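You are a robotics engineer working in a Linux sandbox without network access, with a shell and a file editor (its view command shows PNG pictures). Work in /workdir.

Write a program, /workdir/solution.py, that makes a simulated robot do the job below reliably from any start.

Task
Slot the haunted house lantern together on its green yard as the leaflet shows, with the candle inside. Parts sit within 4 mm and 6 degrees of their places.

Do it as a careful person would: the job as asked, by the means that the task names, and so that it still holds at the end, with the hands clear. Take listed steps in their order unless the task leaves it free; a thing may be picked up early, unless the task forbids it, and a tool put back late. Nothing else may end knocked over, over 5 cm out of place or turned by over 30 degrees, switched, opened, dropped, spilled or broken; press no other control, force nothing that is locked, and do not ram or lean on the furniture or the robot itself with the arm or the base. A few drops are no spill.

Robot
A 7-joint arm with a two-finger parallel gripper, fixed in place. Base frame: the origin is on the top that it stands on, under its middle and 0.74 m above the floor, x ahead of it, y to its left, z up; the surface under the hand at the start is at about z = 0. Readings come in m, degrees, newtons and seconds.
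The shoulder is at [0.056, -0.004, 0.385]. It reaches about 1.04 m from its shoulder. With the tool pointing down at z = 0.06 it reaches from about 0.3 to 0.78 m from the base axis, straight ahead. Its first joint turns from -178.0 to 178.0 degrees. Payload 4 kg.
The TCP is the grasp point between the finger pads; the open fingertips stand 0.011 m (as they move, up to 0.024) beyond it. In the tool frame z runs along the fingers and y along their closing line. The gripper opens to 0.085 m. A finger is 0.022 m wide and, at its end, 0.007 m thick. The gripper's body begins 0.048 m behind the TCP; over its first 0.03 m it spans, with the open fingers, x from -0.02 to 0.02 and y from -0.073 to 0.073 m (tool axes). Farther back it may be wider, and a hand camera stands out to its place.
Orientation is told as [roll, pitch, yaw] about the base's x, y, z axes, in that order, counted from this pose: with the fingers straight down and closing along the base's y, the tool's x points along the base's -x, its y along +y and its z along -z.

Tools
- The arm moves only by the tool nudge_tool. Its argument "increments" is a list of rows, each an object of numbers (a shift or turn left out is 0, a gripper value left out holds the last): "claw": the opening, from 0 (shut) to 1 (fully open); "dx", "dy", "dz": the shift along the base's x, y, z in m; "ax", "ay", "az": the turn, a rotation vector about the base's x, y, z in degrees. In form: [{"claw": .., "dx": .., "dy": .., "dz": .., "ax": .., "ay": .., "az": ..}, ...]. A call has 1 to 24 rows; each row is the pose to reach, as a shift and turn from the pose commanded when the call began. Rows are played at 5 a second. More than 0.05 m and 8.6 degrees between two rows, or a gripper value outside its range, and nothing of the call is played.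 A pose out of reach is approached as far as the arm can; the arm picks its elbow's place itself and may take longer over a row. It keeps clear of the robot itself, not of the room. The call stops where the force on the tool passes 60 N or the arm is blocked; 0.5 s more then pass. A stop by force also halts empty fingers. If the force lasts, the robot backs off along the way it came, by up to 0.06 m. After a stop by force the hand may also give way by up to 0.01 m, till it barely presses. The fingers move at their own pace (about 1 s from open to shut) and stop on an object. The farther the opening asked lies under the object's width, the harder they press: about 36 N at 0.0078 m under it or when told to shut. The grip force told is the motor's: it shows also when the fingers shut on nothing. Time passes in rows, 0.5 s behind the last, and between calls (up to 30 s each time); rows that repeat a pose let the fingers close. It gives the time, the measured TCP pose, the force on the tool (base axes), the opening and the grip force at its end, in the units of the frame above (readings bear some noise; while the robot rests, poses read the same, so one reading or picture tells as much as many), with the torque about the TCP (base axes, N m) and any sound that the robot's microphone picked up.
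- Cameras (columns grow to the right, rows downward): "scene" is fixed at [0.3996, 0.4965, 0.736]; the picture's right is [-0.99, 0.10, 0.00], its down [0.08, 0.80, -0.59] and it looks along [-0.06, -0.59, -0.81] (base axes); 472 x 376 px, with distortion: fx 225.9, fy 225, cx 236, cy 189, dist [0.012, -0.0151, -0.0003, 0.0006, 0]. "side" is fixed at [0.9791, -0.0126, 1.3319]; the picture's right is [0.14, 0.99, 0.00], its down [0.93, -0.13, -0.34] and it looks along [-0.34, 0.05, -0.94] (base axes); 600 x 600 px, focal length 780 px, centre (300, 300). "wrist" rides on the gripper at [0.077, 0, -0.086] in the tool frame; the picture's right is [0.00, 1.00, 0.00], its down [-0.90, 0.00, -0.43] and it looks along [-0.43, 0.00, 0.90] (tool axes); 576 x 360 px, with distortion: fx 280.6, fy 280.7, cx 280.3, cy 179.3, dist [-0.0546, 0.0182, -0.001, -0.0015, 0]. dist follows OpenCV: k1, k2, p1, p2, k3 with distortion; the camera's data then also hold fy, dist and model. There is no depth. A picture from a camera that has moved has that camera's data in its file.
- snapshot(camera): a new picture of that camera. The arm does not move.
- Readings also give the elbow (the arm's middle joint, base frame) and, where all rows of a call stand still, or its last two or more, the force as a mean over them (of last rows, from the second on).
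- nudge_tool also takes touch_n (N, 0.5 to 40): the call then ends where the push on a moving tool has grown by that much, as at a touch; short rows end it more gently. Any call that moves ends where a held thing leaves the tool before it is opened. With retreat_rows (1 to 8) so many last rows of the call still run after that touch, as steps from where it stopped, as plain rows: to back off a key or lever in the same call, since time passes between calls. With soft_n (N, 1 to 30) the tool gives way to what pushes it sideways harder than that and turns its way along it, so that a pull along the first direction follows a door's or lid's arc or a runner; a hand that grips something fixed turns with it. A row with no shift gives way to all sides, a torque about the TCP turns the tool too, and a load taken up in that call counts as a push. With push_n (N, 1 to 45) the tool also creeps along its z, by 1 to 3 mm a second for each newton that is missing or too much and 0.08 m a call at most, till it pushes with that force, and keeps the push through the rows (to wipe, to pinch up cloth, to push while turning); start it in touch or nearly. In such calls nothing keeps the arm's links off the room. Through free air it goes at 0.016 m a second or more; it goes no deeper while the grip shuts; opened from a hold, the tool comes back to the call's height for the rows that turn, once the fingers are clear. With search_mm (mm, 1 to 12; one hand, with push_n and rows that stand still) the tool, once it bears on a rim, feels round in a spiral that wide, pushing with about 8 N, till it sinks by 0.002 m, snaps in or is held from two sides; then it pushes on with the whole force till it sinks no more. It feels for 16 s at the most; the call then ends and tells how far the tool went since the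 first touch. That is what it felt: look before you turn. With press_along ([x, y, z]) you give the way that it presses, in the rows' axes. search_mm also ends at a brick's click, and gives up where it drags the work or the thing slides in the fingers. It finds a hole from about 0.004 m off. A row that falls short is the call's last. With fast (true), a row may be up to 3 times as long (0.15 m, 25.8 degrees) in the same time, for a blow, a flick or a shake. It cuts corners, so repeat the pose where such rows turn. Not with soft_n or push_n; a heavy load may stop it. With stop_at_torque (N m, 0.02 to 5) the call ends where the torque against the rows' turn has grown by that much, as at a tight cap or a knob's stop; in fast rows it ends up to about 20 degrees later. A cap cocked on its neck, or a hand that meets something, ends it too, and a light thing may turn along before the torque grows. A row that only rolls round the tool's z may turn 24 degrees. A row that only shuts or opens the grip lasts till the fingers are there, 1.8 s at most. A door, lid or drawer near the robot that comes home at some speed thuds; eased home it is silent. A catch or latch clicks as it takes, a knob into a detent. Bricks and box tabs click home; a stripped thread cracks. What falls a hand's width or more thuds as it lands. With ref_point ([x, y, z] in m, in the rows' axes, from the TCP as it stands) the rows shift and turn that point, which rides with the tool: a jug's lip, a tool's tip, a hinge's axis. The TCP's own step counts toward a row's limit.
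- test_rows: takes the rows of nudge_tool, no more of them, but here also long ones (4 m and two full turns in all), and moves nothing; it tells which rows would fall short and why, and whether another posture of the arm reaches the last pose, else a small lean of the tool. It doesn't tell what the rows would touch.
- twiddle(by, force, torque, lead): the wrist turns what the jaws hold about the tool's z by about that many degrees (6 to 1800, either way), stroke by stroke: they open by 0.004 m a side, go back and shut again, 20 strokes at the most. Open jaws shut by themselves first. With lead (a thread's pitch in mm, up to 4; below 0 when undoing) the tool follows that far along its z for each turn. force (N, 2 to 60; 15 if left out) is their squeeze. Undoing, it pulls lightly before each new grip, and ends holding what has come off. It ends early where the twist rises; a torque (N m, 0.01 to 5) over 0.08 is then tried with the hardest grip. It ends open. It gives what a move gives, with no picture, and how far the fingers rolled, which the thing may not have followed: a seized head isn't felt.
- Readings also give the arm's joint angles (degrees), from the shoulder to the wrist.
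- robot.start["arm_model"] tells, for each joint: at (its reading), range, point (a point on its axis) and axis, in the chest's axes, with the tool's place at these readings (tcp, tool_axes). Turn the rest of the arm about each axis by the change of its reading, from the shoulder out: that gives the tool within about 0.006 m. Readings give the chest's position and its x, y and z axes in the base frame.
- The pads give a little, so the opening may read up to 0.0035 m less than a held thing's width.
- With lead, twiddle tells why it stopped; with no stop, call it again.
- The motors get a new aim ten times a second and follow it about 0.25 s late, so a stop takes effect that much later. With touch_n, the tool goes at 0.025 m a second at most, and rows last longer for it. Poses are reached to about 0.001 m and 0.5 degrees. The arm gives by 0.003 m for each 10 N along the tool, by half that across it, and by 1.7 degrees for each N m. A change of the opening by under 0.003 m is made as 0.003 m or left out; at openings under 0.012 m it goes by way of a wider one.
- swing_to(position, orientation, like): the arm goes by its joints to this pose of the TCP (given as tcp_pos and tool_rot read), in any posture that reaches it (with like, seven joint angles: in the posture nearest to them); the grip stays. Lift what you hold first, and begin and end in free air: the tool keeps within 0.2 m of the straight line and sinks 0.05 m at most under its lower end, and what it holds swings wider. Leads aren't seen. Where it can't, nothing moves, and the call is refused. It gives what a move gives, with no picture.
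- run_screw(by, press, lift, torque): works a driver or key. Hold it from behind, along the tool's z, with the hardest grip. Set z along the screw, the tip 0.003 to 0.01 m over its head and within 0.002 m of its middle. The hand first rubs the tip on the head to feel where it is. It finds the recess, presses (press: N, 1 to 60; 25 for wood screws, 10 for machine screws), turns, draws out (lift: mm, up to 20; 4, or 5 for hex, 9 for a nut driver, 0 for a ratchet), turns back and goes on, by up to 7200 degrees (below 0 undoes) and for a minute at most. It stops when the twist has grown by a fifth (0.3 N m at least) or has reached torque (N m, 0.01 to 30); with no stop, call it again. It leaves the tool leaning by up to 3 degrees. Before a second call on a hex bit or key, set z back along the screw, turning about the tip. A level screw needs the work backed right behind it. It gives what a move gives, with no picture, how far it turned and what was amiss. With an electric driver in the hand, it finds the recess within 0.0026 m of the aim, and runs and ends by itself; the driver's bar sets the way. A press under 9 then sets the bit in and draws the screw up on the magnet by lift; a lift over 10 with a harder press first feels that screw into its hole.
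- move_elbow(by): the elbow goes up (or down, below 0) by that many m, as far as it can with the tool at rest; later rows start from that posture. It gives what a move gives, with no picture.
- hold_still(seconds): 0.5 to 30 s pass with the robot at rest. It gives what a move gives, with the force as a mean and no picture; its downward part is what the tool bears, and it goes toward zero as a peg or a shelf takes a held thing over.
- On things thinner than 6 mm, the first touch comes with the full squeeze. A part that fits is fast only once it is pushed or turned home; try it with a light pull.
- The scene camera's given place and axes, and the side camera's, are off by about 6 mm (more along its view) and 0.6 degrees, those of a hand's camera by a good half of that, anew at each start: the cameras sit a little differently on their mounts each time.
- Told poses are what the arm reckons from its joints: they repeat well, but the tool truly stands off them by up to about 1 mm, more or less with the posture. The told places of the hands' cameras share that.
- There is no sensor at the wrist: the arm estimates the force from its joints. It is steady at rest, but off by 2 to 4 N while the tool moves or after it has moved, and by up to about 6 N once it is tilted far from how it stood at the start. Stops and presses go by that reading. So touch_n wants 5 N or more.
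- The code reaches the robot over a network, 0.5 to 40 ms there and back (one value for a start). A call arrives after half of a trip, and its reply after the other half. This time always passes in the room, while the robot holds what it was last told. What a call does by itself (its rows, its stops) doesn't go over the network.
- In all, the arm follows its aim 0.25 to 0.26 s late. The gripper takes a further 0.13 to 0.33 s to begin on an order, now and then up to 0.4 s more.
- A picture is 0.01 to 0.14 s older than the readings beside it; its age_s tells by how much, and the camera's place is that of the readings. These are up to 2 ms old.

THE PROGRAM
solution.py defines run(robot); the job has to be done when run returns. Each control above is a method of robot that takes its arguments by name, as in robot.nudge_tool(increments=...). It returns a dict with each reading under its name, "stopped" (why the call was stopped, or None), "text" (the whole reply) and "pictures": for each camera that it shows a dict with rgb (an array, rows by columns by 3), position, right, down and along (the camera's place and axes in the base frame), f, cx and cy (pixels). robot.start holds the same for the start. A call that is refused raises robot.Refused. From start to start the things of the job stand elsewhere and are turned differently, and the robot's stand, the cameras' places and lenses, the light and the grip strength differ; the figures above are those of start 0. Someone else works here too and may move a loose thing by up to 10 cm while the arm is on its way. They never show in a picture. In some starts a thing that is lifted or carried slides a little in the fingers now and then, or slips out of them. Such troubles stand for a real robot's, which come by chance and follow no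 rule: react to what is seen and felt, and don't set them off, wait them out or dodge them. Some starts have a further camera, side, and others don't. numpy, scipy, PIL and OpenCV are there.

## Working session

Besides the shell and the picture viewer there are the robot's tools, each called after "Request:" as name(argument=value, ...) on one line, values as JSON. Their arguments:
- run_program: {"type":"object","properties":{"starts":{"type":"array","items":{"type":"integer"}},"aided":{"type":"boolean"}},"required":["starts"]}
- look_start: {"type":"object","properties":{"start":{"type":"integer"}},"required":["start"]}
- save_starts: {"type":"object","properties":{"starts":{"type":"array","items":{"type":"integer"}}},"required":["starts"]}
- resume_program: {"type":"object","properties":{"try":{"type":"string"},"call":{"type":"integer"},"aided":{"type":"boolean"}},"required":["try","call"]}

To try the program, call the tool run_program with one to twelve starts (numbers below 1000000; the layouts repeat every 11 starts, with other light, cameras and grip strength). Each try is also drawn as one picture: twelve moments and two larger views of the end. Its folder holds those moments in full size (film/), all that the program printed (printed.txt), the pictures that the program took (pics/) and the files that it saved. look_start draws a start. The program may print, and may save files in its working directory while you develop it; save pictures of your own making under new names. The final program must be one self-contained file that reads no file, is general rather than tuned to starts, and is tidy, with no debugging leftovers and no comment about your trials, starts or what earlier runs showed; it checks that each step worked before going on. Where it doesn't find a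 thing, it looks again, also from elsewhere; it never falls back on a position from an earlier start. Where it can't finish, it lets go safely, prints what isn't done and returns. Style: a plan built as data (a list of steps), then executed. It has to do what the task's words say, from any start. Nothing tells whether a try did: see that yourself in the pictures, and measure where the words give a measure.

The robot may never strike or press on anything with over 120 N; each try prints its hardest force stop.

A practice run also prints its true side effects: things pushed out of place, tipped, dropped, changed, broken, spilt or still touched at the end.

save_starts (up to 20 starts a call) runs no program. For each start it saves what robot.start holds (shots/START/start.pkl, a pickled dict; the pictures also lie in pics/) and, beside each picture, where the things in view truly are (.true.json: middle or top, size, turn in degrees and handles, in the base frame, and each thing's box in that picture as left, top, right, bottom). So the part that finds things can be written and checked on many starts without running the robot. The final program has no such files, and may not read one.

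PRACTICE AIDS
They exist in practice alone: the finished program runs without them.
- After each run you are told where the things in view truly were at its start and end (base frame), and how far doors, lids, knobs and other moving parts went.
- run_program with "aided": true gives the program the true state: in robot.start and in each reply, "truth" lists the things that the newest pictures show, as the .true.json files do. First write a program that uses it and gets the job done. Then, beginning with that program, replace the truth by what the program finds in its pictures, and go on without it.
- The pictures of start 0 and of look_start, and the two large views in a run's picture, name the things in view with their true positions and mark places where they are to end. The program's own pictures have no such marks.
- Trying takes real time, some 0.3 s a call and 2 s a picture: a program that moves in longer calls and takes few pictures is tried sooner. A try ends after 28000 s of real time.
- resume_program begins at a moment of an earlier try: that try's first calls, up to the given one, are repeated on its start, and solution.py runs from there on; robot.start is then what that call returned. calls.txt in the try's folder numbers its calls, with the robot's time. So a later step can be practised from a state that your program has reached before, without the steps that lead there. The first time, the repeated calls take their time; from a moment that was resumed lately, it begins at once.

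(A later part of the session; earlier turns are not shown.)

```bash
cd /workdir; cat src/p4_arm.py src/p5_room.py
```

```text
# ---------------------------------------------------------------- the arm

FULL_OPENING = 85.0
ROW_SHIFT, ROW_TURN, ROWS = 35.0, 6.0, 20


class Trouble(Exception):
    """Something did not go as planned; the step is begun again from what can be seen."""


def tool_pose(reply):
    pose = at(*1000 * np.asarray(reply["tcp_pos"]))
    pose[:3, :3] = Rotation.from_euler("xyz", reply["tool_rot"], degrees=True).as_matrix()
    return pose @ DOWN


def raised(pose, height):
    return at(z=height) @ pose


def backed(pose, length):
    return pose @ at(z=-length)


def gap(pose, other):
    """The shift and the turn, in the base's axes, that lead from one pose to the other."""
    return other[:3, 3] - pose[:3, 3], twist_of(other @ inv(pose))[3:]


def blend(pose, other, share):
    shift, turn = gap(pose, other)
    mixed = turned(*share * turn) @ pose
    mixed[:3, 3] = pose[:3, 3] + share * shift
    return mixed


def line_of(poses, stride=ROW_SHIFT):
    """Poses a row apart that lead from the first one through the others."""
    rows = []
    for pose, other in zip(poses, poses[1:]):
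        shift, turn = gap(pose, other)
        count = int(np.ceil(max(norm(shift) / stride, norm(turn) / ROW_TURN) - 1e-3))
        rows += [blend(pose, other, (i + 1) / count) for i in range(count)]
    return rows or [poses[-1]]


class Reach:
    """What the arm can reach with its elbow up."""

    def __init__(self, start):
        model = start["arm_model"]
        points = 1000 * np.array(model["point"] + [model["tcp"]])
        self.shoulder = 1000 * np.asarray(start["chest position"]) + (*points[0, :2], points[1, 2])
        self.upper, self.fore, self.hand = (norm(points[i + 2] - points[i]) for i in (1, 3, 5))
        self.near, self.far = 0.36 * (self.upper + self.fore), 0.98 * (self.upper + self.fore)

    def wrist(self, pose):
        return pose[:3, 3] - self.hand * pose[:3, 2] - self.shoulder

    def joints(self, pose):
        wrist = self.wrist(pose)
        span, bearing = np.clip(norm(wrist), self.near, self.far), np.arctan2(wrist[1], wrist[0])
        lift = np.arccos((self.upper ** 2 + span ** 2 - self.fore ** 2) / (2 * self.upper * span))
        shoulder = np.arctan2(norm(wrist[:2]), wrist[2]) - lift
        elbow = np.arccos((span ** 2 - self.upper ** 2 - self.fore ** 2) / (2 * self.upper * self.fore))
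        forearm = np.r_[np.sin(shoulder + elbow) * unit(wrist[:2]), np.cos(shoulder + elbow)]
        joints = np.degrees([bearing, shoulder, 0, elbow, 0, np.arccos(np.clip(forearm @ pose[:3, 2], -1, 1))])
        return np.r_[joints, wrapped(heading(pose) - joints[0] - 180)]

    def slack(self, pose):
        """About how many millimetres the pose lies within reach."""
        span, joints = norm(self.wrist(pose)), self.joints(pose)
        return min(span - self.near, self.far - span, 3 * (112 - joints[5]), 3 * (163 - abs(joints[6])))

    def pulled_in(self, pose):
        wrist = self.wrist(pose)
        radius = np.sqrt(max(np.clip(norm(wrist), self.near, self.far) ** 2 - wrist[2] ** 2, 0))
        return at(*(radius * unit(wrist[:2]) - wrist[:2])) @ pose

    def way(self, start, goal):
        """Poses from start to goal, turning the way round that the last joint allows."""
        yaws = [joints[0] + joints[6] + 180 for joints in map(self.joints, (start, goal))]
        tilts = [inv(at(*pose[:3, 3], yaw)) @ pose for yaw, pose in zip(yaws, (start, goal))]
        shift = goal[:3, 3] - start[:3, 3]
        count = int(max(norm(shift[:2]) / 30, np.hypot(yaws[1] - yaws[0], norm(gap(*tilts)[1])) / 5.8)) + 1
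        return [at(*start[:3, 3] + share * shift, yaws[0] + share * (yaws[1] - yaws[0])) @ blend(*tilts, share)
                for share in np.linspace(0, 1, count + 1)]


class Arm:
    """Moves the arm and keeps its latest readings. What the fingers hold rides on the body named hand."""

    def __init__(self, robot):
        self.robot, self.reach, self.hand = robot, Reach(robot.start), Body("hand", None)
        self.note(robot.start)
        self.aim = self.tool

    def note(self, reply):
        self.reply, self.hand.pose = reply, tool_pose(reply)
        self.opening = 1000 * reply["gripper_width"]

    @property
    def tool(self):
        return self.hand.pose

    def play(self, poses, opening=None, **options):
        """Goes through the poses, a row each, and tells whether it got to the end without a stop."""
        claw = {} if opening is None else {"claw": float(np.clip(opening / FULL_OPENING, 0, 1))}
        for first in range(0, len(poses), ROWS):
            batch = poses[first:first + ROWS]
            steps = [np.r_[shift / 1000, turn] for shift, turn in (gap(self.aim, pose) for pose in batch)]
            rows = [dict(zip(("dx", "dy", "dz", "ax", "ay", "az"), step.tolist()), **claw) for step in steps]
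            self.note(self.robot.nudge_tool(increments=rows, **options))
            shift, turn = gap(self.tool, batch[-1])
            if self.reply["stopped"] or norm(shift) > 8 or norm(turn) > 3:
                self.aim = self.tool
                return False
            self.aim = blend(batch[-1], self.tool, 1.0 if "push_n" in options else 0.2)
        return True

    def glide(self, *goals, stride=ROW_SHIFT, **options):
        return self.play(line_of([self.aim, *goals], stride) + [goals[-1]], **options)

    def grip(self, opening):
        self.play([self.aim], opening)

    def swing(self, goal):
        """Goes by the joints, into the posture with the elbow up."""
        angles = Rotation.from_matrix((goal @ inv(DOWN))[:3, :3]).as_euler("xyz", degrees=True)
        try:
            self.note(self.robot.swing_to(position=(goal[:3, 3] / 1000).tolist(), orientation=angles.tolist(),
                                          like=self.reach.joints(goal).tolist()))
        except self.robot.Refused:
            return False
        self.aim = self.tool
        return not self.reply["stopped"]


# ---------------------------------------------------------------- what is known of the room

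CEILING = 290.0     # where nothing has been seen, things may stand this high
ON_LEVEL = np.array([20, 20, 0.02, 0.005, 0.005, 10])


def hand_points(opening):
    return np.vstack([hand_shape(int(round(opening))).skin, CAMERA_HOUSING.skin])


class Skyline:
    """How high things stand over each place of the table."""
    CELL, HALF = 10.0, 120

    def __init__(self, bodies):
        self.seen = np.zeros((2 * self.HALF + 1,) * 2, np.float32)
        for body in bodies:
            points = carry(body.pose, body.shape.skin)
            np.maximum.at(self.seen, self.cells(points), points[:, 2])
        away = cv2.distanceTransform((self.seen == 0).astype(np.uint8), cv2.DIST_L2, 5)
        self.unseen = CEILING * ramp(away, 45 / self.CELL, 135 / self.CELL)
        self.heights = np.maximum(cv2.dilate(self.seen, np.ones((5, 5), np.uint8)) + 18, self.unseen)

    def cells(self, points):
        return tuple(np.clip(np.round(points[:, :2] / self.CELL).astype(int) + self.HALF, 0, 2 * self.HALF).T)

    def lift(self, points, heights=None):
        """How far the points have to be raised to pass over everything."""
        return float(np.max((self.heights if heights is None else heights)[self.cells(points)] - points[:, 2]))


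def clearance(points, bodies, enough=20.0):
    """The least distance from the points to the bodies and the table."""
    least = min(enough, points[:, 2].min())
    for body in bodies:
        local = carry(inv(body.pose), points)
        local = local[((local > body.shape.box[0] - least) & (local < body.shape.box[1] + least)).all(1)
                      if least > 0 else ((local > body.shape.box[0]) & (local < body.shape.box[1])).all(1)]
        if len(local):
            least = min(least, float(body.shape.distance(local).min()))
    return least


class Room:
    """Finds things with the cameras and takes the hand about among them."""

    def __init__(self, arm):
        self.arm, self.bodies, self.held = arm, [], None
        self.mount = Body("mount", None, inv(arm.tool) @ told_pose(arm.robot.start["pictures"]["wrist"]))
        self.doubt = 16.0     # how far the hand camera may stand from where it is taken to be
        self.fixed_cameras = [name for name in arm.robot.start["pictures"] if name != "wrist"]

    def others(self, body):
        return [other for other in self.bodies if other is not body]

    def skyline(self):
        return Skyline(self.others(self.held))

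    def load(self):
        """Points all over the hand and what it holds, in the tool frame."""
        held = [carry(self.held.local, self.held.shape.skin)] if self.held else []
        return np.vstack([hand_points(self.arm.opening)] + held)

    def travel(self, goal):
        """Goes up, over everything and down to the goal."""
        skyline, load = self.skyline(), self.load()
        way = self.arm.reach.way(self.arm.aim, goal)
        needs = np.array([pose[2, 3] + max(skyline.lift(carry(pose, load)), 0) for pose in way])
        needs = np.max([needs, np.r_[needs[1:], 0], np.r_[0, needs[:-1]]], 0)
        heights = np.minimum(np.maximum.accumulate(needs), np.maximum.accumulate(needs[::-1])[::-1])
        way = [self.arm.reach.pulled_in(raised(pose, height - pose[2, 3])) for pose, height in zip(way, heights)]
        low = way[-1][2, 3] > goal[2, 3] + 15
        if not self.arm.glide(*way, *[goal] * (not low)) or low and not self.arm.glide(goal, stride=5, touch_n=12):
            raise Trouble("the arm was stopped on its way")

    def look(self):
        picture = self.arm.robot.snapshot(camera="wrist")["pictures"]["wrist"]
        return View(picture, self.mount, self.arm.tool, self.arm.opening)

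    def look_from_afar(self):
        return [View(self.arm.robot.snapshot(camera=name)["pictures"][name]) for name in self.fixed_cameras]

    def vantage(self, point, distance, yaw=None, lean=10, drawback=lambda eye: 0):
        """A free pose from which the hand camera looks at the point, with about that yaw and lean."""
        skyline, load, options = self.skyline(), self.load()[::5], []
        yaw = heading(self.arm.tool) if yaw is None else yaw
        for turn, tilt in itertools.product(range(-180, 180, 30), range(-40, 41, 10)):
            pose = at(yaw=yaw + turn) @ turned(0, tilt, 0) @ DOWN
            pose = at(*point - carry(pose @ self.mount.pose, distance * unit(np.array([0, -0.2, 1])))) @ pose
            lift = max(skyline.lift(carry(pose, load)), 0)
            pulled = self.arm.reach.pulled_in(raised(pose, lift))
            if self.arm.reach.slack(pulled) > -1:
                options.append((abs(turn) / 60 + abs(tilt - lean) / 15 + norm(gap(pose, pulled)[0]) / 30, pulled))
        if not options:
            raise Trouble("no pose within reach looks at that place")
        return cheapest(options, lambda pose: drawback((pose @ self.mount.pose)[:3, 3]))[1]

    def look_at(self, point, distance, **wishes):
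        self.travel(self.vantage(np.asarray(point), distance, **wishes))
        return self.look()

    def look_closely(self, part, earlier):
        """A view that shows much of the part, from another side than the earlier ones."""
        def drawback(eye):
            ray = unit(eye - part.middle)
            hidden = [body.shape.hides(carry(inv(body.pose), eye), carry(inv(body.pose), points))
                      for body in self.others(part)]
            edge_on = max(0.45 - abs(ray @ part.pose[:3, 1]), 0) if part.kind.tab else 0
            alike = max([ray @ unit(view.camera[:3, 3] - part.middle) - 0.75 for view in earlier] + [0])
            return 8 * np.any(hidden, 0).mean() + 20 * edge_on + 25 * alike

        points = carry(part.pose, thinned(part.shape.skin, 60))
        view = self.look_at(part.middle, 220, lean=-10, drawback=drawback)
        if part.parent:
            self.recognise(view, part.ground)
        return view

    def backing(self, view, body):
        return view.support(riders(body, self.bodies), self.bodies)

    def recognise(self, view, body, radius=130):
        """Fits a body on its level to the view, where it was or else nearby; tells whether it is there."""
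        def fitted(pose, spans):
            body.pose = pose
            align(view, body, self.bodies, np.add(spans, (0, 0, self.doubt, 0, 0, 0)), body.axes)
            refine([view], body, self.bodies, ON_LEVEL + self.doubt * np.array([0, 0, 1, 0.05, 0.05, 0]), body.axes)
            return self.backing(view, body), body.pose

        before = body.pose
        score, pose = fitted(before, (4, 4, 0, 0, 0, 1.5))
        if score < 0.6:
            body.pose = before
            guesses = sweep([view], body, self.bodies, before[:2, 3], radius, 4)
            score, pose = max([(score, pose)] + [fitted(guess, (6, 6, 0, 0, 0, 4)) for _, guess in guesses], key=FIRST)
        body.pose = pose if score > 0.45 else before
        return score > 0.45

    def measure(self, part):
        """Measures the part close to where it is taken to be, from up to three sides; tells whether it is there."""
        views, expected = [], part.local
        for _ in range(3):
            views.append(self.look_closely(part, views))
            align(views[-1], part, self.bodies, (2, 0, 6, 0, 4, 0))
            refine(views[-1:], part, self.bodies, (2, 0.7, 4, 1, 3, 1.5))
            if self.backing(views[-1], part) > 0.45:
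                return True
            part.local = expected
        return False

    def find(self, part):
        """Looks for a part that is not where it was taken to be."""
        part.ride(None)
        part.loose, part.pose = True, at(*part.middle[:2], BOARD_TOP + part.kind.sink)
        for turn in (0, 90, 180):
            if self.recognise(self.look_at(part.middle, 330, yaw=heading(self.arm.tool) + turn), part):
                part.lost = False
                return
        raise Trouble(f"the {part.name} is not to be seen")

    def hunt(self, body, spots):
        """Looks the table over from one spot after another until a close look confirms the body."""
        family = riders(body, self.bodies)
        views = self.look_from_afar()
        for spot in spots:
            self.bodies = [other for other in self.bodies if other not in family]
            views.append(self.look_at(np.r_[spot, 0], 480))
            for _, guess in sweep(views[-1:] * 2 + views, body, family, (350, 0), 750, 10, count=2):
                body.pose = guess
                self.bodies = [other for other in self.bodies if other not in family]
                view = self.look_at(guess[:3, 3], 380)
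                self.bodies += family
                if self.recognise(view, body):
                    return
        raise Trouble(f"the {body.name} is not to be seen")

    def calibrate(self, yard):
        """Finds the hand camera's true place on the hand from pictures of the yard from several sides."""
        views = []
        first = min(heading(yard.pose) + np.array([90, 270]),
                    key=lambda yaw: abs(wrapped(yaw - self.arm.reach.joints(self.arm.tool)[0] - 90)))
        for turn, aside, lean, distance in ((0, 90, 10, 330), (0, -90, -10, 260), (90, 0, -20, 250),
                                            (180, -90, 30, 300), (180, 90, 0, 260)):
            views.append(self.look_at(carry(yard.pose, (aside, 0, 0)), distance, yaw=first + turn, lean=lean))
            yard.pose = at(*yard.pose[:2, 3], YARD_TOP, heading(yard.pose))
            refine(views, yard, self.bodies, (20, 20, 0.3, 0.005, 0.005, 10), mount=self.mount,
                   reaches=(10, 6, 4, 2.5, 1.5))
        if min(self.backing(view, yard) for view in views) > 0.6:
            self.doubt = 0.0
        return not self.doubt
```

```bash
cd /workdir; cat src/p6_job.py; cat dev/tail.py
```

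```text
# ---------------------------------------------------------------- the job

GOES, TOUCH, HOVER = 6, 7.0, 60.0
OFFSETS = [(0, 0), (-2, 0), (2, 0), (0, 1.5), (0, -1.5), (-4, 0), (4, 0), (-6.5, 0), (6.5, 0)]

# base: the body that has the place; local: the part's pose on it; depth: how far the part sinks into it
Seat = namedtuple("Seat", "base local depth final", defaults=[False])
# pose: the tool's in the part's frame; width: between the pads when shut; opening: between them on the way to it
Grip = namedtuple("Grip", "cost pose width opening by_edges")


def place_of(seat):
    return seat.base.pose @ seat.local


@functools.cache
def grips_of(name):
    """The ways to take that kind of part: from above or, for a plate that lies, by a pair of its edges."""
    kind, grips = KINDS[name], []
    yaws = range(0, 360, {"candle": 45, "roof": 90}.get(name, 180))
    for yaw, lean in itertools.product(yaws, [*range(-40, 41, 10)] + ([] if kind.tab else [-70, -55, 55, 70])):
        pose = at(z=kind.grip, yaw=yaw) @ turned(0, lean, 0) @ DOWN
        pose = backed(pose, fingertip(kind.width) - (19 if abs(lean) <= 40 else 10))
        grips.append(Grip(abs(lean) / 8, pose, kind.width, kind.width + 28, False))
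    for (x, z, width), yaw, lean, roll in itertools.product(kind.pinches, (0, 180), range(30, 91, 15), (0, 180)):
        inset = 11 * ramp(lean, 45, 80)
        pose = at(yaw=yaw) @ at(x, inset * np.cos(np.radians(lean)) - 2, z, 90) @ turned(0, lean, 0) @ DOWN
        pose = pose @ at(inset - 11, 0, -fingertip(width), roll)
        grips.append(Grip(15 + abs(lean - 55) / 20, pose, width, min(width + 10, FULL_OPENING), True))
    return [grip for grip in grips if kind.shape.distance(carry(grip.pose, hand_points(grip.opening))).min() > 0.5]


class Part(Body):
    def __init__(self, name, board, x, y):
        self.kind = KINDS[name]
        self.turns = range(0, 360, 45 if name == "candle" else 180)     # the turns that leave its shape the same
        self.grip, self.lost, self.slid = None, False, False
        super().__init__(name, self.kind.shape, at(x, y, 0 if self.kind.tab else self.kind.sink), board)

    @property
    def ground(self):
        return self.parent.parent or self.parent


class Job:
    def __init__(self, robot):
        self.arm = Arm(robot)
        self.room = Room(self.arm)
        self.yard = Body("yard", YARD, at(z=YARD_TOP))
        self.grounds, self.parts, self.placed = [self.yard], [], {}

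    def survey(self):
        """Finds the yard, the hand camera's true place and the boards with the parts."""
        arm, room = self.arm, self.room
        arm.glide(raised(arm.aim, max(CEILING + 40 - arm.tool[2, 3], 0)))
        bearing = arm.reach.joints(arm.tool)[0]
        arm.swing(at(*arm.tool[:3, 3], bearing + 40) @ DOWN)
        around = [carry(at(yaw=bearing + turn), (480, 0, 0))[:2] for turn in (0, 35, -35, 70, -70)]
        room.bodies.append(self.yard)
        for _ in range(3):
            room.hunt(self.yard, around)
            if room.calibrate(self.yard):
                break
        else:
            raise Trouble("the pictures of the yard do not agree")
        for name, shape in BOARDS.items():
            board = Body(name, shape, at(z=BOARD_TOP))
            parts = [Part(kind, board, x, y) for kind, x, y in PACKING[name]]
            room.bodies += [board] + parts
            beside = [carry(self.yard.pose, (x, 0, 0))[:2] for x in ((200, -200) if self.parts else (-200, 200))]
            room.hunt(board, beside + around)
            self.grounds.append(board)
            self.parts += parts
        for part in self.parts:
            part.loose = not part.kind.tab

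    # ------------------------------------------------------------ choosing places and grips

    def final_seats(self, step, part):
        """The step's seat either way round, with costs that keep the parts' fronts as they are packed."""
        base = self.yard if step.onto == "yard" else next(p for p in self.placed.values() if p.name == step.onto)
        cost = 30 if part.name == "gravestone" else 1 if part.kind.tab else 0
        return [(cost * bool(turn), Seat(base, at(step.x, step.y, step.z, step.yaw + turn), part.kind.sink, True))
                for turn in part.turns]

    def room_at(self, part, seat):
        neighbours = [body for body in self.room.others(part) if body is not seat.base]
        return clearance(carry(place_of(seat), part.shape.skin), neighbours)

    def rests(self, part, count):
        """The nearest flat places where the part has room to stand, with their costs."""
        foot, seats = part.shape.skin[part.shape.skin[:, 2] < 0.1 - part.kind.sink] * (1, 1, 0), []
        foot = np.vstack([foot + (x, 0, 0) for x in (-8, 8)])
        for ground in self.grounds:
            yaw = heading(part.pose) - heading(ground.pose)
            for x, y in itertools.product(range(-105, 106, 15), range(-105, 106, 15)):
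                seat = Seat(ground, at(x, y, part.kind.sink, yaw), 0)
                points = carry(at(x, y, -10, yaw), foot)
                unsure = (ground.shape.solids[0].pierced.distance(points) > -6).mean()
                if unsure < 0.4 and ground.shape.distance(points).max() < -9:
                    seats.append((40 * unsure + norm(place_of(seat)[:2, 3] - part.pose[:2, 3]) / 30, seat))
        roomy = ((cost, seat) for cost, seat in sorted(seats, key=FIRST) if self.room_at(part, seat) > 10)
        return list(itertools.islice(roomy, count))

    def spare_seats(self, part):
        """Where the part can be left upright, to be taken afresh."""
        if part.kind.tab:
            seats = [Seat(ground, at(x, y, 0, yaw), TAB) for ground in self.grounds
                     for x, y, tab, yaw in SLOTS[ground.name] if tab >= part.kind.tab]
            seats = [seat for seat in seats if self.room_at(part, seat) > 3]
        else:
            seats = [seat for _, seat in self.rests(part, 4)]
        return [(60 + norm(place_of(seat)[:2, 3] - part.pose[:2, 3]) / 100,
                 seat._replace(local=seat.local @ at(yaw=turn))) for seat in seats for turn in part.turns]

    def cost_at(self, pose, opening, obstacles, skyline):
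        """How awkward it is for the hand to be at that pose, to back out of it and to rise from it."""
        reach, points = self.arm.reach, hand_points(opening)
        slack = min(reach.slack(stop) for stop in (pose, backed(pose, HOVER), raised(pose, 125)))
        if slack < 0:
            return np.inf
        tips = points[:, 2] > fingertip(opening) - 12
        stops = [(pose, 0)] + [(move(pose, way), way / 10) for way in (20, 50) for move in (raised, backed)]
        free = min(clearance(carry(stop, points[~tips]), obstacles, 8) + extra for stop, extra in stops)
        tips_free = min(clearance(carry(stop, points[tips]), obstacles, 3) + extra for stop, extra in stops)
        if free < 1 or tips_free < 0:
            return np.inf
        unseen = max(skyline.lift(carry(pose, points), skyline.unseen), 0)
        return (0.05 * max(25 - slack, 0) + (8 - free) ** 2 + (3 - tips_free) + unseen / 20
                + abs(reach.joints(pose)[6]) / 300)

    def choose(self, part, seats):
        """The best grip on the part and the best of the seats for it. A part that is held keeps its grip."""
        def cost_at(pose, opening):
            key = (np.round(pose, 2) + 0).tobytes(), opening
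            if key not in known:
                known[key] = self.cost_at(pose, opening, others, skyline)
            return known[key]

        def awkwardness(choice):
            grip, seat = choice
            start, goal = part.pose @ grip.pose, place_of(seat) @ grip.pose
            cost = 0 if held else cost_at(start, grip.opening)
            if cost < np.inf:
                cost += cost_at(goal, min(grip.opening, grip.width + 14))
                cost += abs(self.arm.reach.joints(start)[6] - self.arm.reach.joints(goal)[6]) / 150
            return cost

        held, others, skyline, known = self.room.held, self.room.others(part), self.room.skyline(), {}
        grips = [part.grip._replace(pose=inv(part.local))] if held else grips_of(part.name)
        _, choice = cheapest([(cost + grip.cost, (grip, seat)) for grip in grips for cost, seat in seats], awkwardness)
        if choice is None:
            raise Trouble("no grip was found that the hand has room for")
        return choice

    # ------------------------------------------------------------ taking a part

    def sight(self, part):
        """Measures the part and the loose things near it from where the hand hovers; tells whether it was seen."""
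        room, view = self.room, self.room.look()
        seen = part.loose or (room.recognise(view, part.ground) and room.backing(view, part) > 0.25)
        for body in self.parts:
            if body is part and part.loose or body.loose and view.shows(carry(body.pose, body.shape.box)).all():
                before = body.pose
                if not room.recognise(view, body) and body is part:
                    seen = False
                if body.name == "candle":
                    body.pose = body.pose @ at(yaw=-heading(inv(before) @ body.pose))
        return seen

    def fetch(self, part, seats):
        """Takes the part and lifts it; returns the seat that the grip was chosen for."""
        arm, room = self.arm, self.room
        for _ in range(5):
            just_found = part.lost
            if part.lost:
                room.find(part)
            part.grip, seat = self.choose(part, seats + self.spare_seats(part))
            hover = HOVER + max(part.shape.box[1, 2] - part.kind.grip - 15, 0)
            before = [body.middle for body in self.parts]
            arm.grip(part.grip.opening)
            room.travel(backed(part.pose @ part.grip.pose, hover))
            part.lost = not self.sight(part) and not just_found
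            if not part.lost and max(norm(body.middle - old) for body, old in zip(self.parts, before)) < 8:
                goal = part.pose @ part.grip.pose
                if arm.glide(backed(goal, hover), goal, stride=5, touch_n=9):
                    break
                arm.glide(backed(goal, hover))
                part.lost = True
        else:
            raise Trouble("the hand did not get to the part")
        self.shut_on(part)
        part.slid = False
        if not arm.glide(raised(arm.aim, part.kind.sink + 8), stride=6):
            raise Trouble("the part did not come out")
        return seat

    def shut_on(self, part):
        """Shuts the fingers, whose pads turn the part flat against themselves and take it to their middle."""
        self.arm.grip(0)
        part.ride(self.arm.hand)
        part.local = twisted(twist_of(part.local @ part.grip.pose) * (1, 0, 1, 0, 1, 0)) @ inv(part.grip.pose)
        self.room.held = part
        self.check_grip(part)

    def grips(self, part):
        return abs(self.arm.opening - part.grip.width) < (5 if part.grip.by_edges else 2.5)

    def check_grip(self, part):
        if not self.grips(part):
            raise Trouble("the part is not in the fingers")

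    # ------------------------------------------------------------ putting it in

    def sight_held(self, part, seat):
        """Measures what the part goes onto, and how the part lies in the fingers."""
        self.check_grip(part)
        room, ground = self.room, seat.base.parent or seat.base
        view = room.look()
        if track(view, part, room.bodies) > 2.5 and not part.grip.by_edges:
            part.slid = True
        if not room.recognise(view, ground):
            back = self.arm.aim
            if not room.recognise(room.look_at(ground.pose[:3, 3], 380), ground):
                raise Trouble(f"the {ground.name} is not where it was")
            room.travel(back)

    def bring(self, part, seat):
        """Takes the held part to just over the seat, unless it slides in the fingers on its way to a slot."""
        arm, room, low = self.arm, self.room, seat.depth + 12
        for _ in range(4):
            others = room.others(part)
            shift = max((at(*shift) for shift in [(0, 0), (4, 0), (-4, 0), (0, 4), (0, -4)]), key=lambda shift:
                        clearance(carry(raised(place_of(seat) @ shift, low), part.shape.skin), others, 4))
            lift = room.skyline().lift(carry(place_of(seat) @ shift, part.shape.skin))
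            room.travel(raised(place_of(seat) @ shift @ inv(part.local), lift))
            self.sight_held(part, seat)
            if part.slid and seat.depth:
                return
            goal = place_of(seat) @ shift @ inv(part.local)
            if norm(twist_of(inv(arm.aim) @ raised(goal, lift))) < 10:
                arm.glide(raised(goal, lift), raised(goal, low), stride=4, touch_n=TOUCH)
                self.check_grip(part)
                if arm.tool[2, 3] - goal[2, 3] < low + 12:
                    return
                arm.glide(raised(goal, lift))
                part.slid = not part.grip.by_edges
        raise Trouble("the way down to the part's place is not free")

    def press(self, part, place, depth):
        """Lowers the held part onto that place until it sinks no more; tells how high above it the part stopped."""
        arm, goal = self.arm, place @ inv(part.local)
        arm.glide(raised(goal, arm.aim[2, 3] - goal[2, 3]), raised(goal, depth + 3), stride=3, touch_n=TOUCH)
        for _ in range(5):
            before = arm.tool[2, 3]
            if arm.glide(raised(goal, -12), stride=1.25, touch_n=TOUCH) or before - arm.tool[2, 3] < 1:
                break
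        self.check_grip(part)
        return arm.tool[2, 3] - goal[2, 3]

    def settle(self, part):
        """Stands the held part on a flat place, lets it right itself between the fingers and takes it afresh."""
        arm, room = self.arm, self.room
        _, rest = self.choose(part, self.rests(part, 30))
        self.bring(part, rest)
        self.press(part, place_of(rest), 6)
        arm.grip(part.grip.width + 8)
        part.ride(None)
        part.pose = place_of(rest)
        arm.glide(part.pose @ part.grip.pose, stride=3, touch_n=9)
        self.shut_on(part)
        along = inv(part.pose) @ at(*part.pose[:3, 3], heading(arm.tool))
        shifts = grid_of((-20, 20), *[(0, 0)] * 5)
        _, part.pose = best_fit([room.look()], part, room.bodies, shifts, lambda twists: (twists[..., 0] / 15) ** 2,
                                (2, 0.2, 0.3, 0.1, 0.2, 0.1), along, 0.3, 4)
        part.slid = False
        arm.glide(raised(arm.aim, 15), stride=6)

    def insert(self, part, seat):
        """Feels the held part into its seat."""
        for count in (3, 3, 5, 9, 9):
            self.bring(part, seat)
            for offset in OFFSETS[:9 if part.grip.by_edges else count]:
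                if not part.slid:
                    self.sight_held(part, seat)
                if part.slid and seat.depth:
                    break
                if self.press(part, place_of(seat) @ at(*offset), seat.depth) < 0.4 * seat.depth or not seat.depth:
                    return
                self.arm.glide(raised(self.arm.tool, seat.depth + 2))
            if part.grip.by_edges:
                break
            self.settle(part)
        raise Trouble("the part does not go in")

    def release(self, part):
        arm = self.arm
        arm.aim = arm.tool
        arm.grip(min(part.grip.opening, part.grip.width + 14))
        part.ride(None)
        self.room.held = None
        arm.glide(backed(arm.aim, HOVER), stride=12)

    def put(self, part, seat):
        """Puts the held part into the seat and lets go; tells whether it is then seen to sit there."""
        self.insert(part, seat)
        self.release(part)
        part.parent, part.local, part.loose = seat.base, seat.local, True
        return self.sits(part, seat)

    def sits(self, part, seat):
        if not self.room.measure(part):
            self.room.find(part)
        off = inv(place_of(seat)) @ part.pose
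        off = min((off @ at(yaw=turn) for turn in part.turns), key=lambda off: abs(heading(off)))
        if part.name == "candle":
            off = off @ at(yaw=-heading(off))
        middle = part.shape.box.mean(0)
        part.loose = not seat.depth or norm(carry(off, middle) - middle) > 3 or norm(twist_of(off)[3:]) > 4.5
        if not part.loose:
            part.parent, part.local = seat.base, seat.local
        return not part.loose

    # ------------------------------------------------------------ the steps

    def back_off(self, part):
        """Takes the hand up after a trouble, open unless it still grips the part."""
        arm, room = self.arm, self.room
        if room.held and not self.grips(part):
            arm.grip(max(part.grip.opening, min(arm.opening + 10, FULL_OPENING)))
            part.ride(None)
            room.held, part.lost = None, True
        arm.glide(arm.reach.pulled_in(raised(arm.aim, 40)), stride=12, touch_n=15)

    def set_down(self, part):
        """Frees the hand: leaves the part in a spare seat or, failing that, on a flat place."""
        try:
            self.put(part, self.choose(part, self.spare_seats(part))[1])
        except Trouble:
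            self.back_off(part)
        if self.room.held:
            with contextlib.suppress(Trouble):
                self.bring(part, self.choose(part, self.rests(part, 60))[1])
            self.arm.glide(raised(self.arm.aim, -self.arm.aim[2, 3]), stride=2.5, touch_n=TOUCH)
            self.release(part)
            part.lost = True

    def do(self, step, part):
        """Gets the part into the step's seat, going on from what can be seen after each trouble."""
        for _ in range(GOES):
            try:
                seat = self.fetch(part, self.final_seats(step, part))
                if self.put(part, seat) and seat.final:
                    self.placed[step] = part
                    return
            except Trouble as trouble:
                print(f"Step {step.number}, {step.kind}: {trouble}.")
                self.back_off(part)
                if self.room.held:
                    self.set_down(part)
        raise Trouble(f"the {step.kind} could not be put in its place")

    def part_for(self, step):
        spare = [part for part in self.parts if part.name == step.kind and part not in self.placed.values()]
        return min(spare, key=lambda part: norm(part.middle - carry(self.yard.pose, (step.x, step.y, step.z))))

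    def review(self):
        """Looks the lantern over from two sides; returns the steps whose parts no longer sit in their places."""
        room, shown = self.room, {}
        for turn in (60, 180):
            view = room.look_at(self.yard.middle + (0, 0, 60), 330, yaw=heading(self.arm.tool) + turn, lean=-10)
            room.recognise(view, self.yard)
            for step, part in self.placed.items():
                if len(view.outline([part], room.bodies).points) > 30:
                    shown[step] = max(shown.get(step, 0), room.backing(view, part))
        doubtful = [(step, self.placed[step]) for step, backing in shown.items() if backing < 0.3]
        return [step for step, part in doubtful if not self.sits(part, Seat(part.parent, part.local, part.kind.sink))]


def run(robot):
    job = Job(robot)
    try:
        job.survey()
        for step in PLAN:
            job.do(step, job.part_for(step))
        for step in job.review():
            job.do(step, job.placed.pop(step))
        print("The lantern is built.")
    except Trouble as trouble:
        missing = [f"{step.kind} (step {step.number})" for step in PLAN if step not in job.placed]
        print(f"Stopped: {trouble}. Not in place: {', '.join(missing) or 'nothing, but the last check is not done'}.")


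# ================= development logging =================
import pickle as _pk, time as _tm, traceback as _tb, builtins as _bi
np.set_printoptions(suppress=True, linewidth=220, precision=2)
_G = {'n': 0, 'truth': [], 'job': None, 'log': None, 'notes': [], 'local': None}


def _log(*a):
    _bi.print(*a, file=_G['log'], flush=True)


def print(*a):
    _log('PRINT', *a); _bi.print(f"[{_G['n']}]", *a)


def _tw(p): return np.round(np.r_[p[:3, 3], heading(p)], 1)


class _Recorder:
    def __init__(self, robot):
        self._r, self.start, self.Refused = robot, robot.start, robot.Refused
        self._f = open('record.pkl', 'wb')
        self._keep('start', {}, robot.start)

    def _keep(self, name, kw, reply):
        job = _G['job']
        state = None
        if job is not None and name == 'snapshot':
            every = list(job.room.bodies)
            state = dict(mount=job.room.mount.pose, tool=job.arm.tool, opening=job.arm.opening,
                         bodies=[(b.name, b.pose, every.index(b.parent) if b.parent in every else ('hand' if b.parent else None), b.loose) for b in every])
        slim = reply
        if isinstance(reply, dict):
            slim = {k: v for k, v in reply.items() if k != 'text'}
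            if reply.get('pictures'):
                slim['pictures'] = {c: {k: v for k, v in p.items() if k != 'rgb'} for c, p in reply['pictures'].items()}
        _pk.dump((_G['n'], name, {k: v for k, v in kw.items() if k != 'increments'}, slim, state), self._f); self._f.flush()
        if isinstance(reply, dict) and 'truth' in reply:
            _G['truth'] = reply['truth']

    def __getattr__(self, name):
        def call(**kw):
            _G['n'] += 1
            for hook in _HOOKS:
                kw = hook(self._r, name, kw) or kw
            try:
                reply = getattr(self._r, name)(**kw)
            except self.Refused as e:
                _log(f"  [{_G['n']}] {name} REFUSED {e}")
                self._keep(name, kw, ('refused', str(e)))
                raise
            self._keep(name, kw, reply)
            if name == 'test_rows':
                _log(f"  [{_G['n']}] test_rows {reply['text'][:300]}")
            elif name != 'snapshot':
                opts = {k: v for k, v in kw.items() if k not in ('increments', 'like', 'position', 'orientation')}
                std = ('clock', 'tcp_pos', 'tool_rot', 'contact_force', 'wrist_torque', 'gripper_', 'joint', 'elbow', 'chest', 'stopped', 'mean force')
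                extra = [l for l in reply['text'].split('\n') if l and not l.startswith(std)]
                _log(f"  [{_G['n']}] {name[:5]} {len(kw.get('increments', []))} {opts or ''} t={reply['clock']:.0f} p={np.round(1000 * np.array(reply['tcp_pos']), 1)} r={reply['tool_rot']} F={reply['contact_force']} w={1000 * reply['gripper_width']:.1f} q={np.round(reply['joint angles']).astype(int)}",
                     ('STOP ' + reply['stopped'][:110]) if reply['stopped'] else '', ' / '.join(extra)[:300])
            else:
                _log(f"  [{_G['n']}] snapshot {kw['camera']}")
            return reply
        return call


_HOOKS = []


def _wrap(cls, name, after):
    inner = getattr(cls, name, None)
    if inner is None:
        return

    def outer(self, *a, **k):
        t = _tm.process_time()
        try:
            out = inner(self, *a, **k)
        except Trouble as e:
            _log(f'{name} raises {e}')
            raise
        try:
            after(self, out, round(_tm.process_time() - t, 1), *a, **k)
        except Exception:
            _log(_tb.format_exc())
        return out
    setattr(cls, name, outer)


_TN = {'bat': 'rooftop bat', 'fence': 'picket fence', 'tree': 'bare tree', 'candle': 'battery candle', 'roof': 'tower roof',
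       'yard': 'lantern yard', 'parts board': 'lantern parts board', 'fittings board': 'lantern fittings board'}


def _true(body):
    mid = carry(body.pose, body.shape.box.mean(0))
    c = [t for t in _G['truth'] if t['name'] == _TN.get(body.name, body.name)]
    if not c:
        return ''
    t = min(c, key=lambda t: norm(1000 * np.array(t['centre']) - mid))
    return f"TRUE-est {np.round(body.pose[:3, :3].T @ (1000 * np.array(t['centre']) - mid), 1)} yaw {wrapped(t['yaw'] - heading(body.pose), 180):.1f} tilt {t.get('tilt')}/{np.degrees(np.arccos(np.clip(body.pose[2, 2], -1, 1))):.0f}"


_wrap(Room, 'recognise', lambda s, o, t, v, b, **k: _log(f'recognise {b.name} {o} {_tw(b.pose)} back={s.backing(v, b):.2f} {_true(b)} cpu={t}'))
_wrap(Room, 'measure', lambda s, o, t, b: _log(f'measure {b.name} {o} {twist_of(b.local)} back={s.backing(_G["view"], b):.2f} {_true(b)}'))
_wrap(Room, 'look', lambda s, o, t: _G.update(view=o))
_wrap(Room, 'find', lambda s, o, t, b: _log(f'find {b.name} {twist_of(b.pose)} {_true(b)} cpu={t}'))
_wrap(Room, 'calibrate', lambda s, o, t, y: _log(f'calibrate {o} mount {twist_of(s.mount.pose)} yard {twist_of(y.pose)} {_true(y)}'))
_wrap(Job, 'choose', lambda s, o, t, p, st: _log(f'== {p.name} {"held" if s.room.held else "grip"} {twist_of(o[0].pose @ DOWN).round()} w={o[0].width} seat {o[1].base.name} {_tw(o[1].local)} final={o[1].final} cpu={t}'))
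_wrap(Job, 'sight', lambda s, o, t, p: _log(f"sight {p.name} {o} back={s.room.backing(_G['view'], p):.2f} {_true(p)}"))
_wrap(Job, 'sight_held', lambda s, v, t, p, st: _log(f"held {p.name} {'SLID' if p.slid else ''} {twist_of(p.local @ p.grip.pose).round(1)} {_true(p)}"))
_wrap(Job, 'settle', lambda s, v, t, p: _log(f"settled {p.name} {twist_of(p.local @ p.grip.pose).round(1)}"))
_wrap(Job, 'press', lambda s, o, t, p, *a: _log(f"press {p.name} {o:.1f}"))
_wrap(Job, 'sits', lambda s, o, t, p, *a: _log(f"sits {p.name} {o}"))
_wrap(Job, 'review', lambda s, o, t: _log(f"review {o}"))
_init = Job.__init__
def _new_init(self, robot):
    _init(self, robot); _G['job'] = self
Job.__init__ = _new_init
_run = run


def run(robot):
    _G['log'] = open('log.txt', 'w')
    r = _Recorder(robot)
    try:
        _run(r)
    except Exception:
        _log(_tb.format_exc())
        raise
    finally:
        r._f.close(); _G['log'].close()
```

```bash
cd /workdir; cat dev/mkheld.py dev/hf3.py dev/rec.py dev/fake.py dev/sh.sh dev/lib.py; ls runs runs/010* | head -40
```

```text
exec(open('/workdir/dev/rec.py').read())
import collections
out=[]; X=collections.defaultdict(list)
for run in sys.argv[1:] or R9:
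    for c in carries(run):
        B,h=bodies_of(c[0]); t0=true_of(c[0],h)
        if t0 and t0['tilt']>3: continue
        l0=h.local; refine([view_of(c[0])],h,B,(1.5,0.5,0.3,0.3,0.3,0.3),pivot=inv(h.local),fingers=0.3); loc=h.local
        if t0:
            fx=unit(c[0]['state']['tool'][:3,0]*(1,1,0)); X[h.name].append([(1000*np.array(t0['centre'])-carry(c[0]['state']['tool']@l,h.shape.box.mean(0)))@fx for l in (l0,loc)])
        for s in c[1:3]:
            B,h=bodies_of(s)
            if true_of(s,h) and s['state']['opening']>3: out.append((s,loc))
pickle.dump(out,open('/workdir/dev/held.pkl','wb')); print(len(out))
for k,v in X.items(): print(k,'mean',np.mean(v,0),'sd',np.std(v,0),'max',np.abs(v).max(0))
exec(open('/workdir/dev/rec.py').read())
import multiprocessing as mp
D=pickle.load(open('/workdir/dev/held.pkl','rb'))
def one(a):
    i,fake=a; s,loc=D[i]; B,h=bodies_of(s); t=true_of(s,h); v=view_of(s); fx=unit(v.tool[:3,0]*(1,1,0)); mid=h.shape.box.mean(0); rng=np.random.default_rng(i)
    if s['run'][-2:] in ('15','17','21') : h.local=loc
    err=lambda: (lambda e: np.array([e@fx,e[2],t['tilt']-np.degrees(np.arccos(min(h.pose[2,2],1)))]))(1000*np.array(t['centre'])-carry(h.pose,mid))
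    e0=err(); slid=abs(e0[1])>1.9 or abs(e0[2])>1.9
    if fake:
        if slid: return None
        d=rng.uniform(3,15); c=carry(h.pose,mid); h.pose=at(*c+fx*rng.normal()*1.2+(0,0,d))@turned(*v.tool[:3,1]*rng.normal()*0.45*d)@at(*-c)@h.pose; e0=err()
    h.taken=h.local; h.sunk=0; m=3*track(v,h,B); e1=err()
    if (fake or slid) and h.name in('tree','bat'):
        h.sunk=-e0[1]; track(v,h,B,True); e=1000*np.array(t['centre'])-carry(h.pose,mid); print('felt',s['run'][9:],s['call'],h.name,e0.round(1),e1.round(1),err().round(1))
    return dict(i=i,run=s['run'],call=s['call'],name=h.name,fake=fake,slid=slid,e0=e0,e1=e1,m=m)
if __name__=='__main__':
    with mp.Pool(2) as p: R=[r for r in p.map(one,[(i,f) for i in range(len(D)) for f in (0,1) if not f or i%2==0 or bodies_of(D[i][0])[1].name in('tree','bat')]) if r]
    good=lambda r: abs(r['e1'][0])<3 and abs(r['e1'][1])<4 and abs(r['e1'][2])<3.5
    U=[r for r in R if not r['fake'] and not r['slid']]; S=[r for r in R if r['fake'] or r['slid']]
    print(len(U),len(S),'false',sum(r['m']>2.5 for r in U),'small',sum(0.01<r['m']<=2.5 for r in U),'false&bad',sum(not good(r) for r in U),'| good',sum(r['m']>2.5 and good(r) for r in S),'bad',sum(r['m']>2.5 and not good(r) for r in S),'missed',sum(r['m']<=2.5 for r in S))
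    for r in U:
        if r['m']>0.01: print(r['run'][9:],r['call'],r['name'],r['e0'].round(1),r['e1'].round(1))
    for r in S:
        if not good(r) or r['m']<2.5: print('S',r['run'][9:],r['call'],r['name'],'fake' if r['fake'] else '',r['e0'].round(1),r['e1'].round(1))
exec(open('/workdir/dev/lib.py').read())
ALLSHAPES={'yard':YARD,**BOARDS,**{k:v.shape for k,v in KINDS.items()}}
def records(run):
    f=open(f'/workdir/runs/{run}/record.pkl','rb'); out=[]
    while True:
        try: out.append(pickle.load(f))
        except EOFError: return out
def shots(run,cam='wrist'):
    """dicts: call, state, truth, file"""
    fs=sorted(glob.glob(f'/workdir/runs/{run}/pics/*_{cam}.png'))[1:]
    R=[r for r in records(run) if r[1]=='snapshot' and r[2]['camera']==cam]
    return [dict(run=run,call=r[0],state=r[4],truth=r[3].get('truth',[]),meta=r[3]['pictures'][cam],file=f) for r,f in zip(R,fs)]
def view_of(s):
    st=s['state']; return View(dict(s['meta'],rgb=cv2.imread(s['file'])[...,::-1].copy()),Body('mount',None,st['mount']),st['tool'],st['opening'])
def bodies_of(s):
    st=s['state']; hand=Body('hand',None,st['tool']); B=[Body(n,ALLSHAPES[n],p) for n,p,_,_ in st['bodies']]; held=None
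    for b,(n,p,par,loose) in zip(B,st['bodies']):
        b.loose=loose
        if par=='hand': b.ride(hand); held=b
        elif par is not None: b.ride(B[par])
    return B,held
def true_of(s,b):
    mid=carry(b.pose,b.shape.box.mean(0)); c=[t for t in s['truth'] if TN.get(t['name'],t['name'])==b.name]
    return min(c,key=lambda t:norm(1000*np.array(t['centre'])-mid)) if c else None
def carries(run):
    """lists of shots, one for each time a part was held; the first is the picture after the fingers shut"""
    out=[];cur=None
    for s in shots(run):
        h=[b for b in s['state']['bodies'] if b[2]=='hand']
        if not h: cur=None; continue
        if cur is None: cur=[]; out.append(cur)
        cur.append(s)
    return out
R9=[f'009_start{i}' for i in (9,12,15,16,17,18,19,20,21,22,23,24)]
"""Dry run of the logic with a kinematic robot and no vision, to catch slips of the pen."""
exec(open('/workdir/dev/lib.py').read())
n=int(sys.argv[1])
start=pickle.load(open(f'../shots/{n}/start.pkl','rb'))
T=pickle.load(open('/workdir/dev/layouts.pkl','rb'))[n%11]
class R:
    class Refused(Exception): pass
    def __init__(s): s.start=start; s.p=toolof(start); s.w=0.085; s.t=0
    def rep(s):
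        return dict(tcp_pos=s.p[:3,3]/1000,tool_rot=Rotation.from_matrix((s.p@inv(DOWN))[:3,:3]).as_euler('xyz',degrees=True),gripper_width=s.w,stopped=None,**{'joint angles':job.arm.reach.joints(s.p)})
    def nudge_tool(s,increments,**k):
        assert 1<=len(increments)<=24
        A=np.array([[r[c] for c in('dx','dy','dz','ax','ay','az')] for r in increments]); D=np.diff(np.vstack([np.zeros(6),A]),axis=0)
        assert np.linalg.norm(D[:,:3],axis=1).max()<0.05 and np.linalg.norm(D[:,3:],axis=1).max()<8.6, D
        p0=s.p
        for a in A:
            p=turned(*a[3:])@p0; p[:3,3]=p0[:3,3]+1000*a[:3]; s.p=p
            if s.t>3 and job.arm.reach.slack(p)<-12: print('   slack',round(job.arm.reach.slack(p)),p[:3,3],job.arm.reach.joints(p))
        s.t+=0.2*len(A)+0.5
        if 'claw' in increments[-1]: s.w=max(increments[-1]['claw']*0.085,W[0]/1000)
        return s.rep()
    def swing_to(s,position,orientation,like):
        s.p=toolof(dict(tcp_pos=position,tool_rot=orientation)); return s.rep()
    def snapshot(s,camera): return {'pictures':{camera:start['pictures'][camera]}}
W=[0]
def hunt(self,body,spots):
    self.look_at(np.r_[spots[0],0],480); body.pose=T[body.name]; self.look_at(body.pose[:3,3],380)
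Room.hunt=hunt; Room.recognise=lambda *a,**k:True; Room.backing=lambda *a:1
refine=align=lambda *a,**k:None
track=lambda v,p,b: 5 if SLIDE and not SL.get(p) and not SL.update({p:1}) else 0
best_fit=lambda v,p,*a:(0,p.pose)
SLIDE='s' in sys.argv; SL={}
r=R(); job=Job(r); job.survey(); print('survey',round(r.t),end='; ')
ch=job.choose
def choose(p,seats):
    t=time.time(); g,st=ch(p,seats); W[0]=g.width
    print(p.name[:6],'held' if job.room.held else 'lean %d'%np.degrees(np.arccos(-g.pose[2,2])),twist_of(st.local)[[0,1,5]].round() if not st.final else 'turn %d'%heading(st.local),'%.1fs'%(time.time()-t),end='; '); return g,st
job.choose=choose
t=time.time()
for st in PLAN: job.do(st,job.part_for(st))
job.review()
print('\nsim',round(r.t),'cpu',round(time.time()-t))
sh() { awk -v a=$2 -v b=$3 'match($0,/^  \[[0-9]+\]/){n=substr($0,4,RLENGTH-4)+0} n>=a&&n<=b' $(ls -d /workdir/runs/*_start$1 | tail -1)/log.txt | grep -v "snapshot\|^recognise.*True" | sed 's/ q=\[[^]]*\]//;s/stopped in row/row/;s/: the force on the tool changed by as much as was asked.*/ touch/;s/cpu.*//;s/  */ /g' | cut -c1-${4:-170}; }
import glob,pickle,sys,os,json,time
for _f in sorted(glob.glob('/workdir/src/p*.py')): exec(compile(open(_f).read(),_f,'exec'))
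np.set_printoptions(suppress=True,linewidth=200,precision=2)
def load(pat): return [pickle.load(open(f,'rb')) for f in sorted(glob.glob(pat))]
def toolof(a):
    T=np.eye(4); T[:3,:3]=Rotation.from_euler('xyz',a['tool_rot'],degrees=True).as_matrix(); T=T@DOWN; T[:3,3]=1000*np.array(a['tcp_pos']); return T
def mkview(s,mount): return View(s['pic'],mount,toolof(s['arm']),1000*s['arm']['gripper_width'])
def draw(view,group,bodies,k=3,crop=None,fingers=1.5,gamma=0.7):
    im=cv2.resize(np.clip((np.maximum(view.rgb,0)/200)**gamma*255,0,255).astype(np.uint8),None,fx=k,fy=k,interpolation=cv2.INTER_CUBIC)
    L=view.outline(group,bodies,fingers)
    if len(L.points):
        o,s=view.measure(L.pixels,L.normals,1.5)
        for p,oo,ss in zip(L.pixels,o,s):
            c=(0,255,255) if ss>0.25 and abs(oo)<0.5 else (255,255,0) if ss>0.25 and abs(oo)<1.1 else (255,0,0)
            q=(p+0.5)*k-0.5; cv2.circle(im,(int(round(q[0])),int(round(q[1]))),1,c,-1)
    if crop: im=im[crop[1]*k:crop[3]*k,crop[0]*k:crop[2]*k]
    return im
def save(n,im): cv2.imwrite('/workdir/v/'+n+'.png',im[...,::-1])
def tile(ims,n):
    h=max(i.shape[0] for i in ims); w=max(i.shape[1] for i in ims)
    ims=[np.pad(i,((0,h-i.shape[0]),(0,w-i.shape[1]),(0,0))) for i in ims]
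    while len(ims)%n: ims.append(ims[0]*0)
    return np.vstack([np.hstack(ims[i:i+n]) for i in range(0,len(ims),n)])
TN={'rooftop bat':'bat','picket fence':'fence','bare tree':'tree','battery candle':'candle','tower roof':'roof','lantern yard':'yard','lantern parts board':'parts board','lantern fittings board':'fittings board'}
def truth_of(n):
    d={}
    for f in glob.glob(f'/workdir/shots/{n}/pics/*.true.json'):
        for t in json.load(open(f))['things']: d[(t['name'],tuple(t['centre']))]=t
    return list(d.values())
def true_bodies(things):
    out=[]
    for t in things:
        n=TN.get(t['name'],t['name']); c=1000*np.array(t['centre'])
        if n=='yard': out.append(Body(n,YARD,at(c[0],c[1],22,t['yaw'])))
        if n in BOARDS:
            b=Body(n,BOARDS[n],at(c[0],c[1],20,t['yaw'])); out.append(b)
            for k,x,y in PACKING[n]: out.append(Body(k,KINDS[k].shape,at(x,y,0 if KINDS[k].tab else KINDS[k].sink),b))
    return out
import re
def picture(run,n,cam='wrist'):
    d=json.load(open(f'/workdir/runs/{run}/pics/{n:03d}_{cam}.json')); d=d.get('camera',d) if isinstance(d.get('camera'),dict) else d
    d['rgb']=cv2.imread(f'/workdir/runs/{run}/pics/{n:03d}_{cam}.png')[...,::-1].copy(); return d
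def parse(run):
    """call number -> last arm reading before it"""
    out={}; last=None
    for l in open(f'/workdir/runs/{run}/printed.txt'):
        m=re.match(r'\s+\[(\d+)\] (\w+)',l)
        if not m: continue
        g=re.search(r'p=\[(.*?)\] r=\[(.*?)\].* w=([\d.]+)',l)
        if g: last=dict(tcp_pos=np.array(g[1].split(),float)/1000,tool_rot=[float(x) for x in g[2].split(',')],gripper_width=float(g[3])/1000)
        if m[2]=='snapshot' and 'wrist' in l: out[int(m[1])]=last
    return out
def wrist_pics(run):
    """list of (call number, picture, reading)"""
    A=parse(run); ns=sorted(int(os.path.basename(f)[:3]) for f in glob.glob(f'/workdir/runs/{run}/pics/*_wrist.png'))[1:]
    return [(c,picture(run,n),A[c]) for c,n in zip(sorted(A),ns)]
runs:
002_start1
003_start1
004_start1
005_start1
006_start1
007_start0
007_start2
007_start3
007_start4
008_start10
008_start11
008_start12
008_start13
008_start14
008_start5
008_start6
008_start7
008_start8
008_start9
009_start12
009_start15
009_start16
009_start17
009_start18
009_start19
009_start20
009_start21
009_start22
009_start23
009_start24
009_start9
010_start15
010_start17
010_start19
010_start21
010_start23
010_start25

runs/010_start15:
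```

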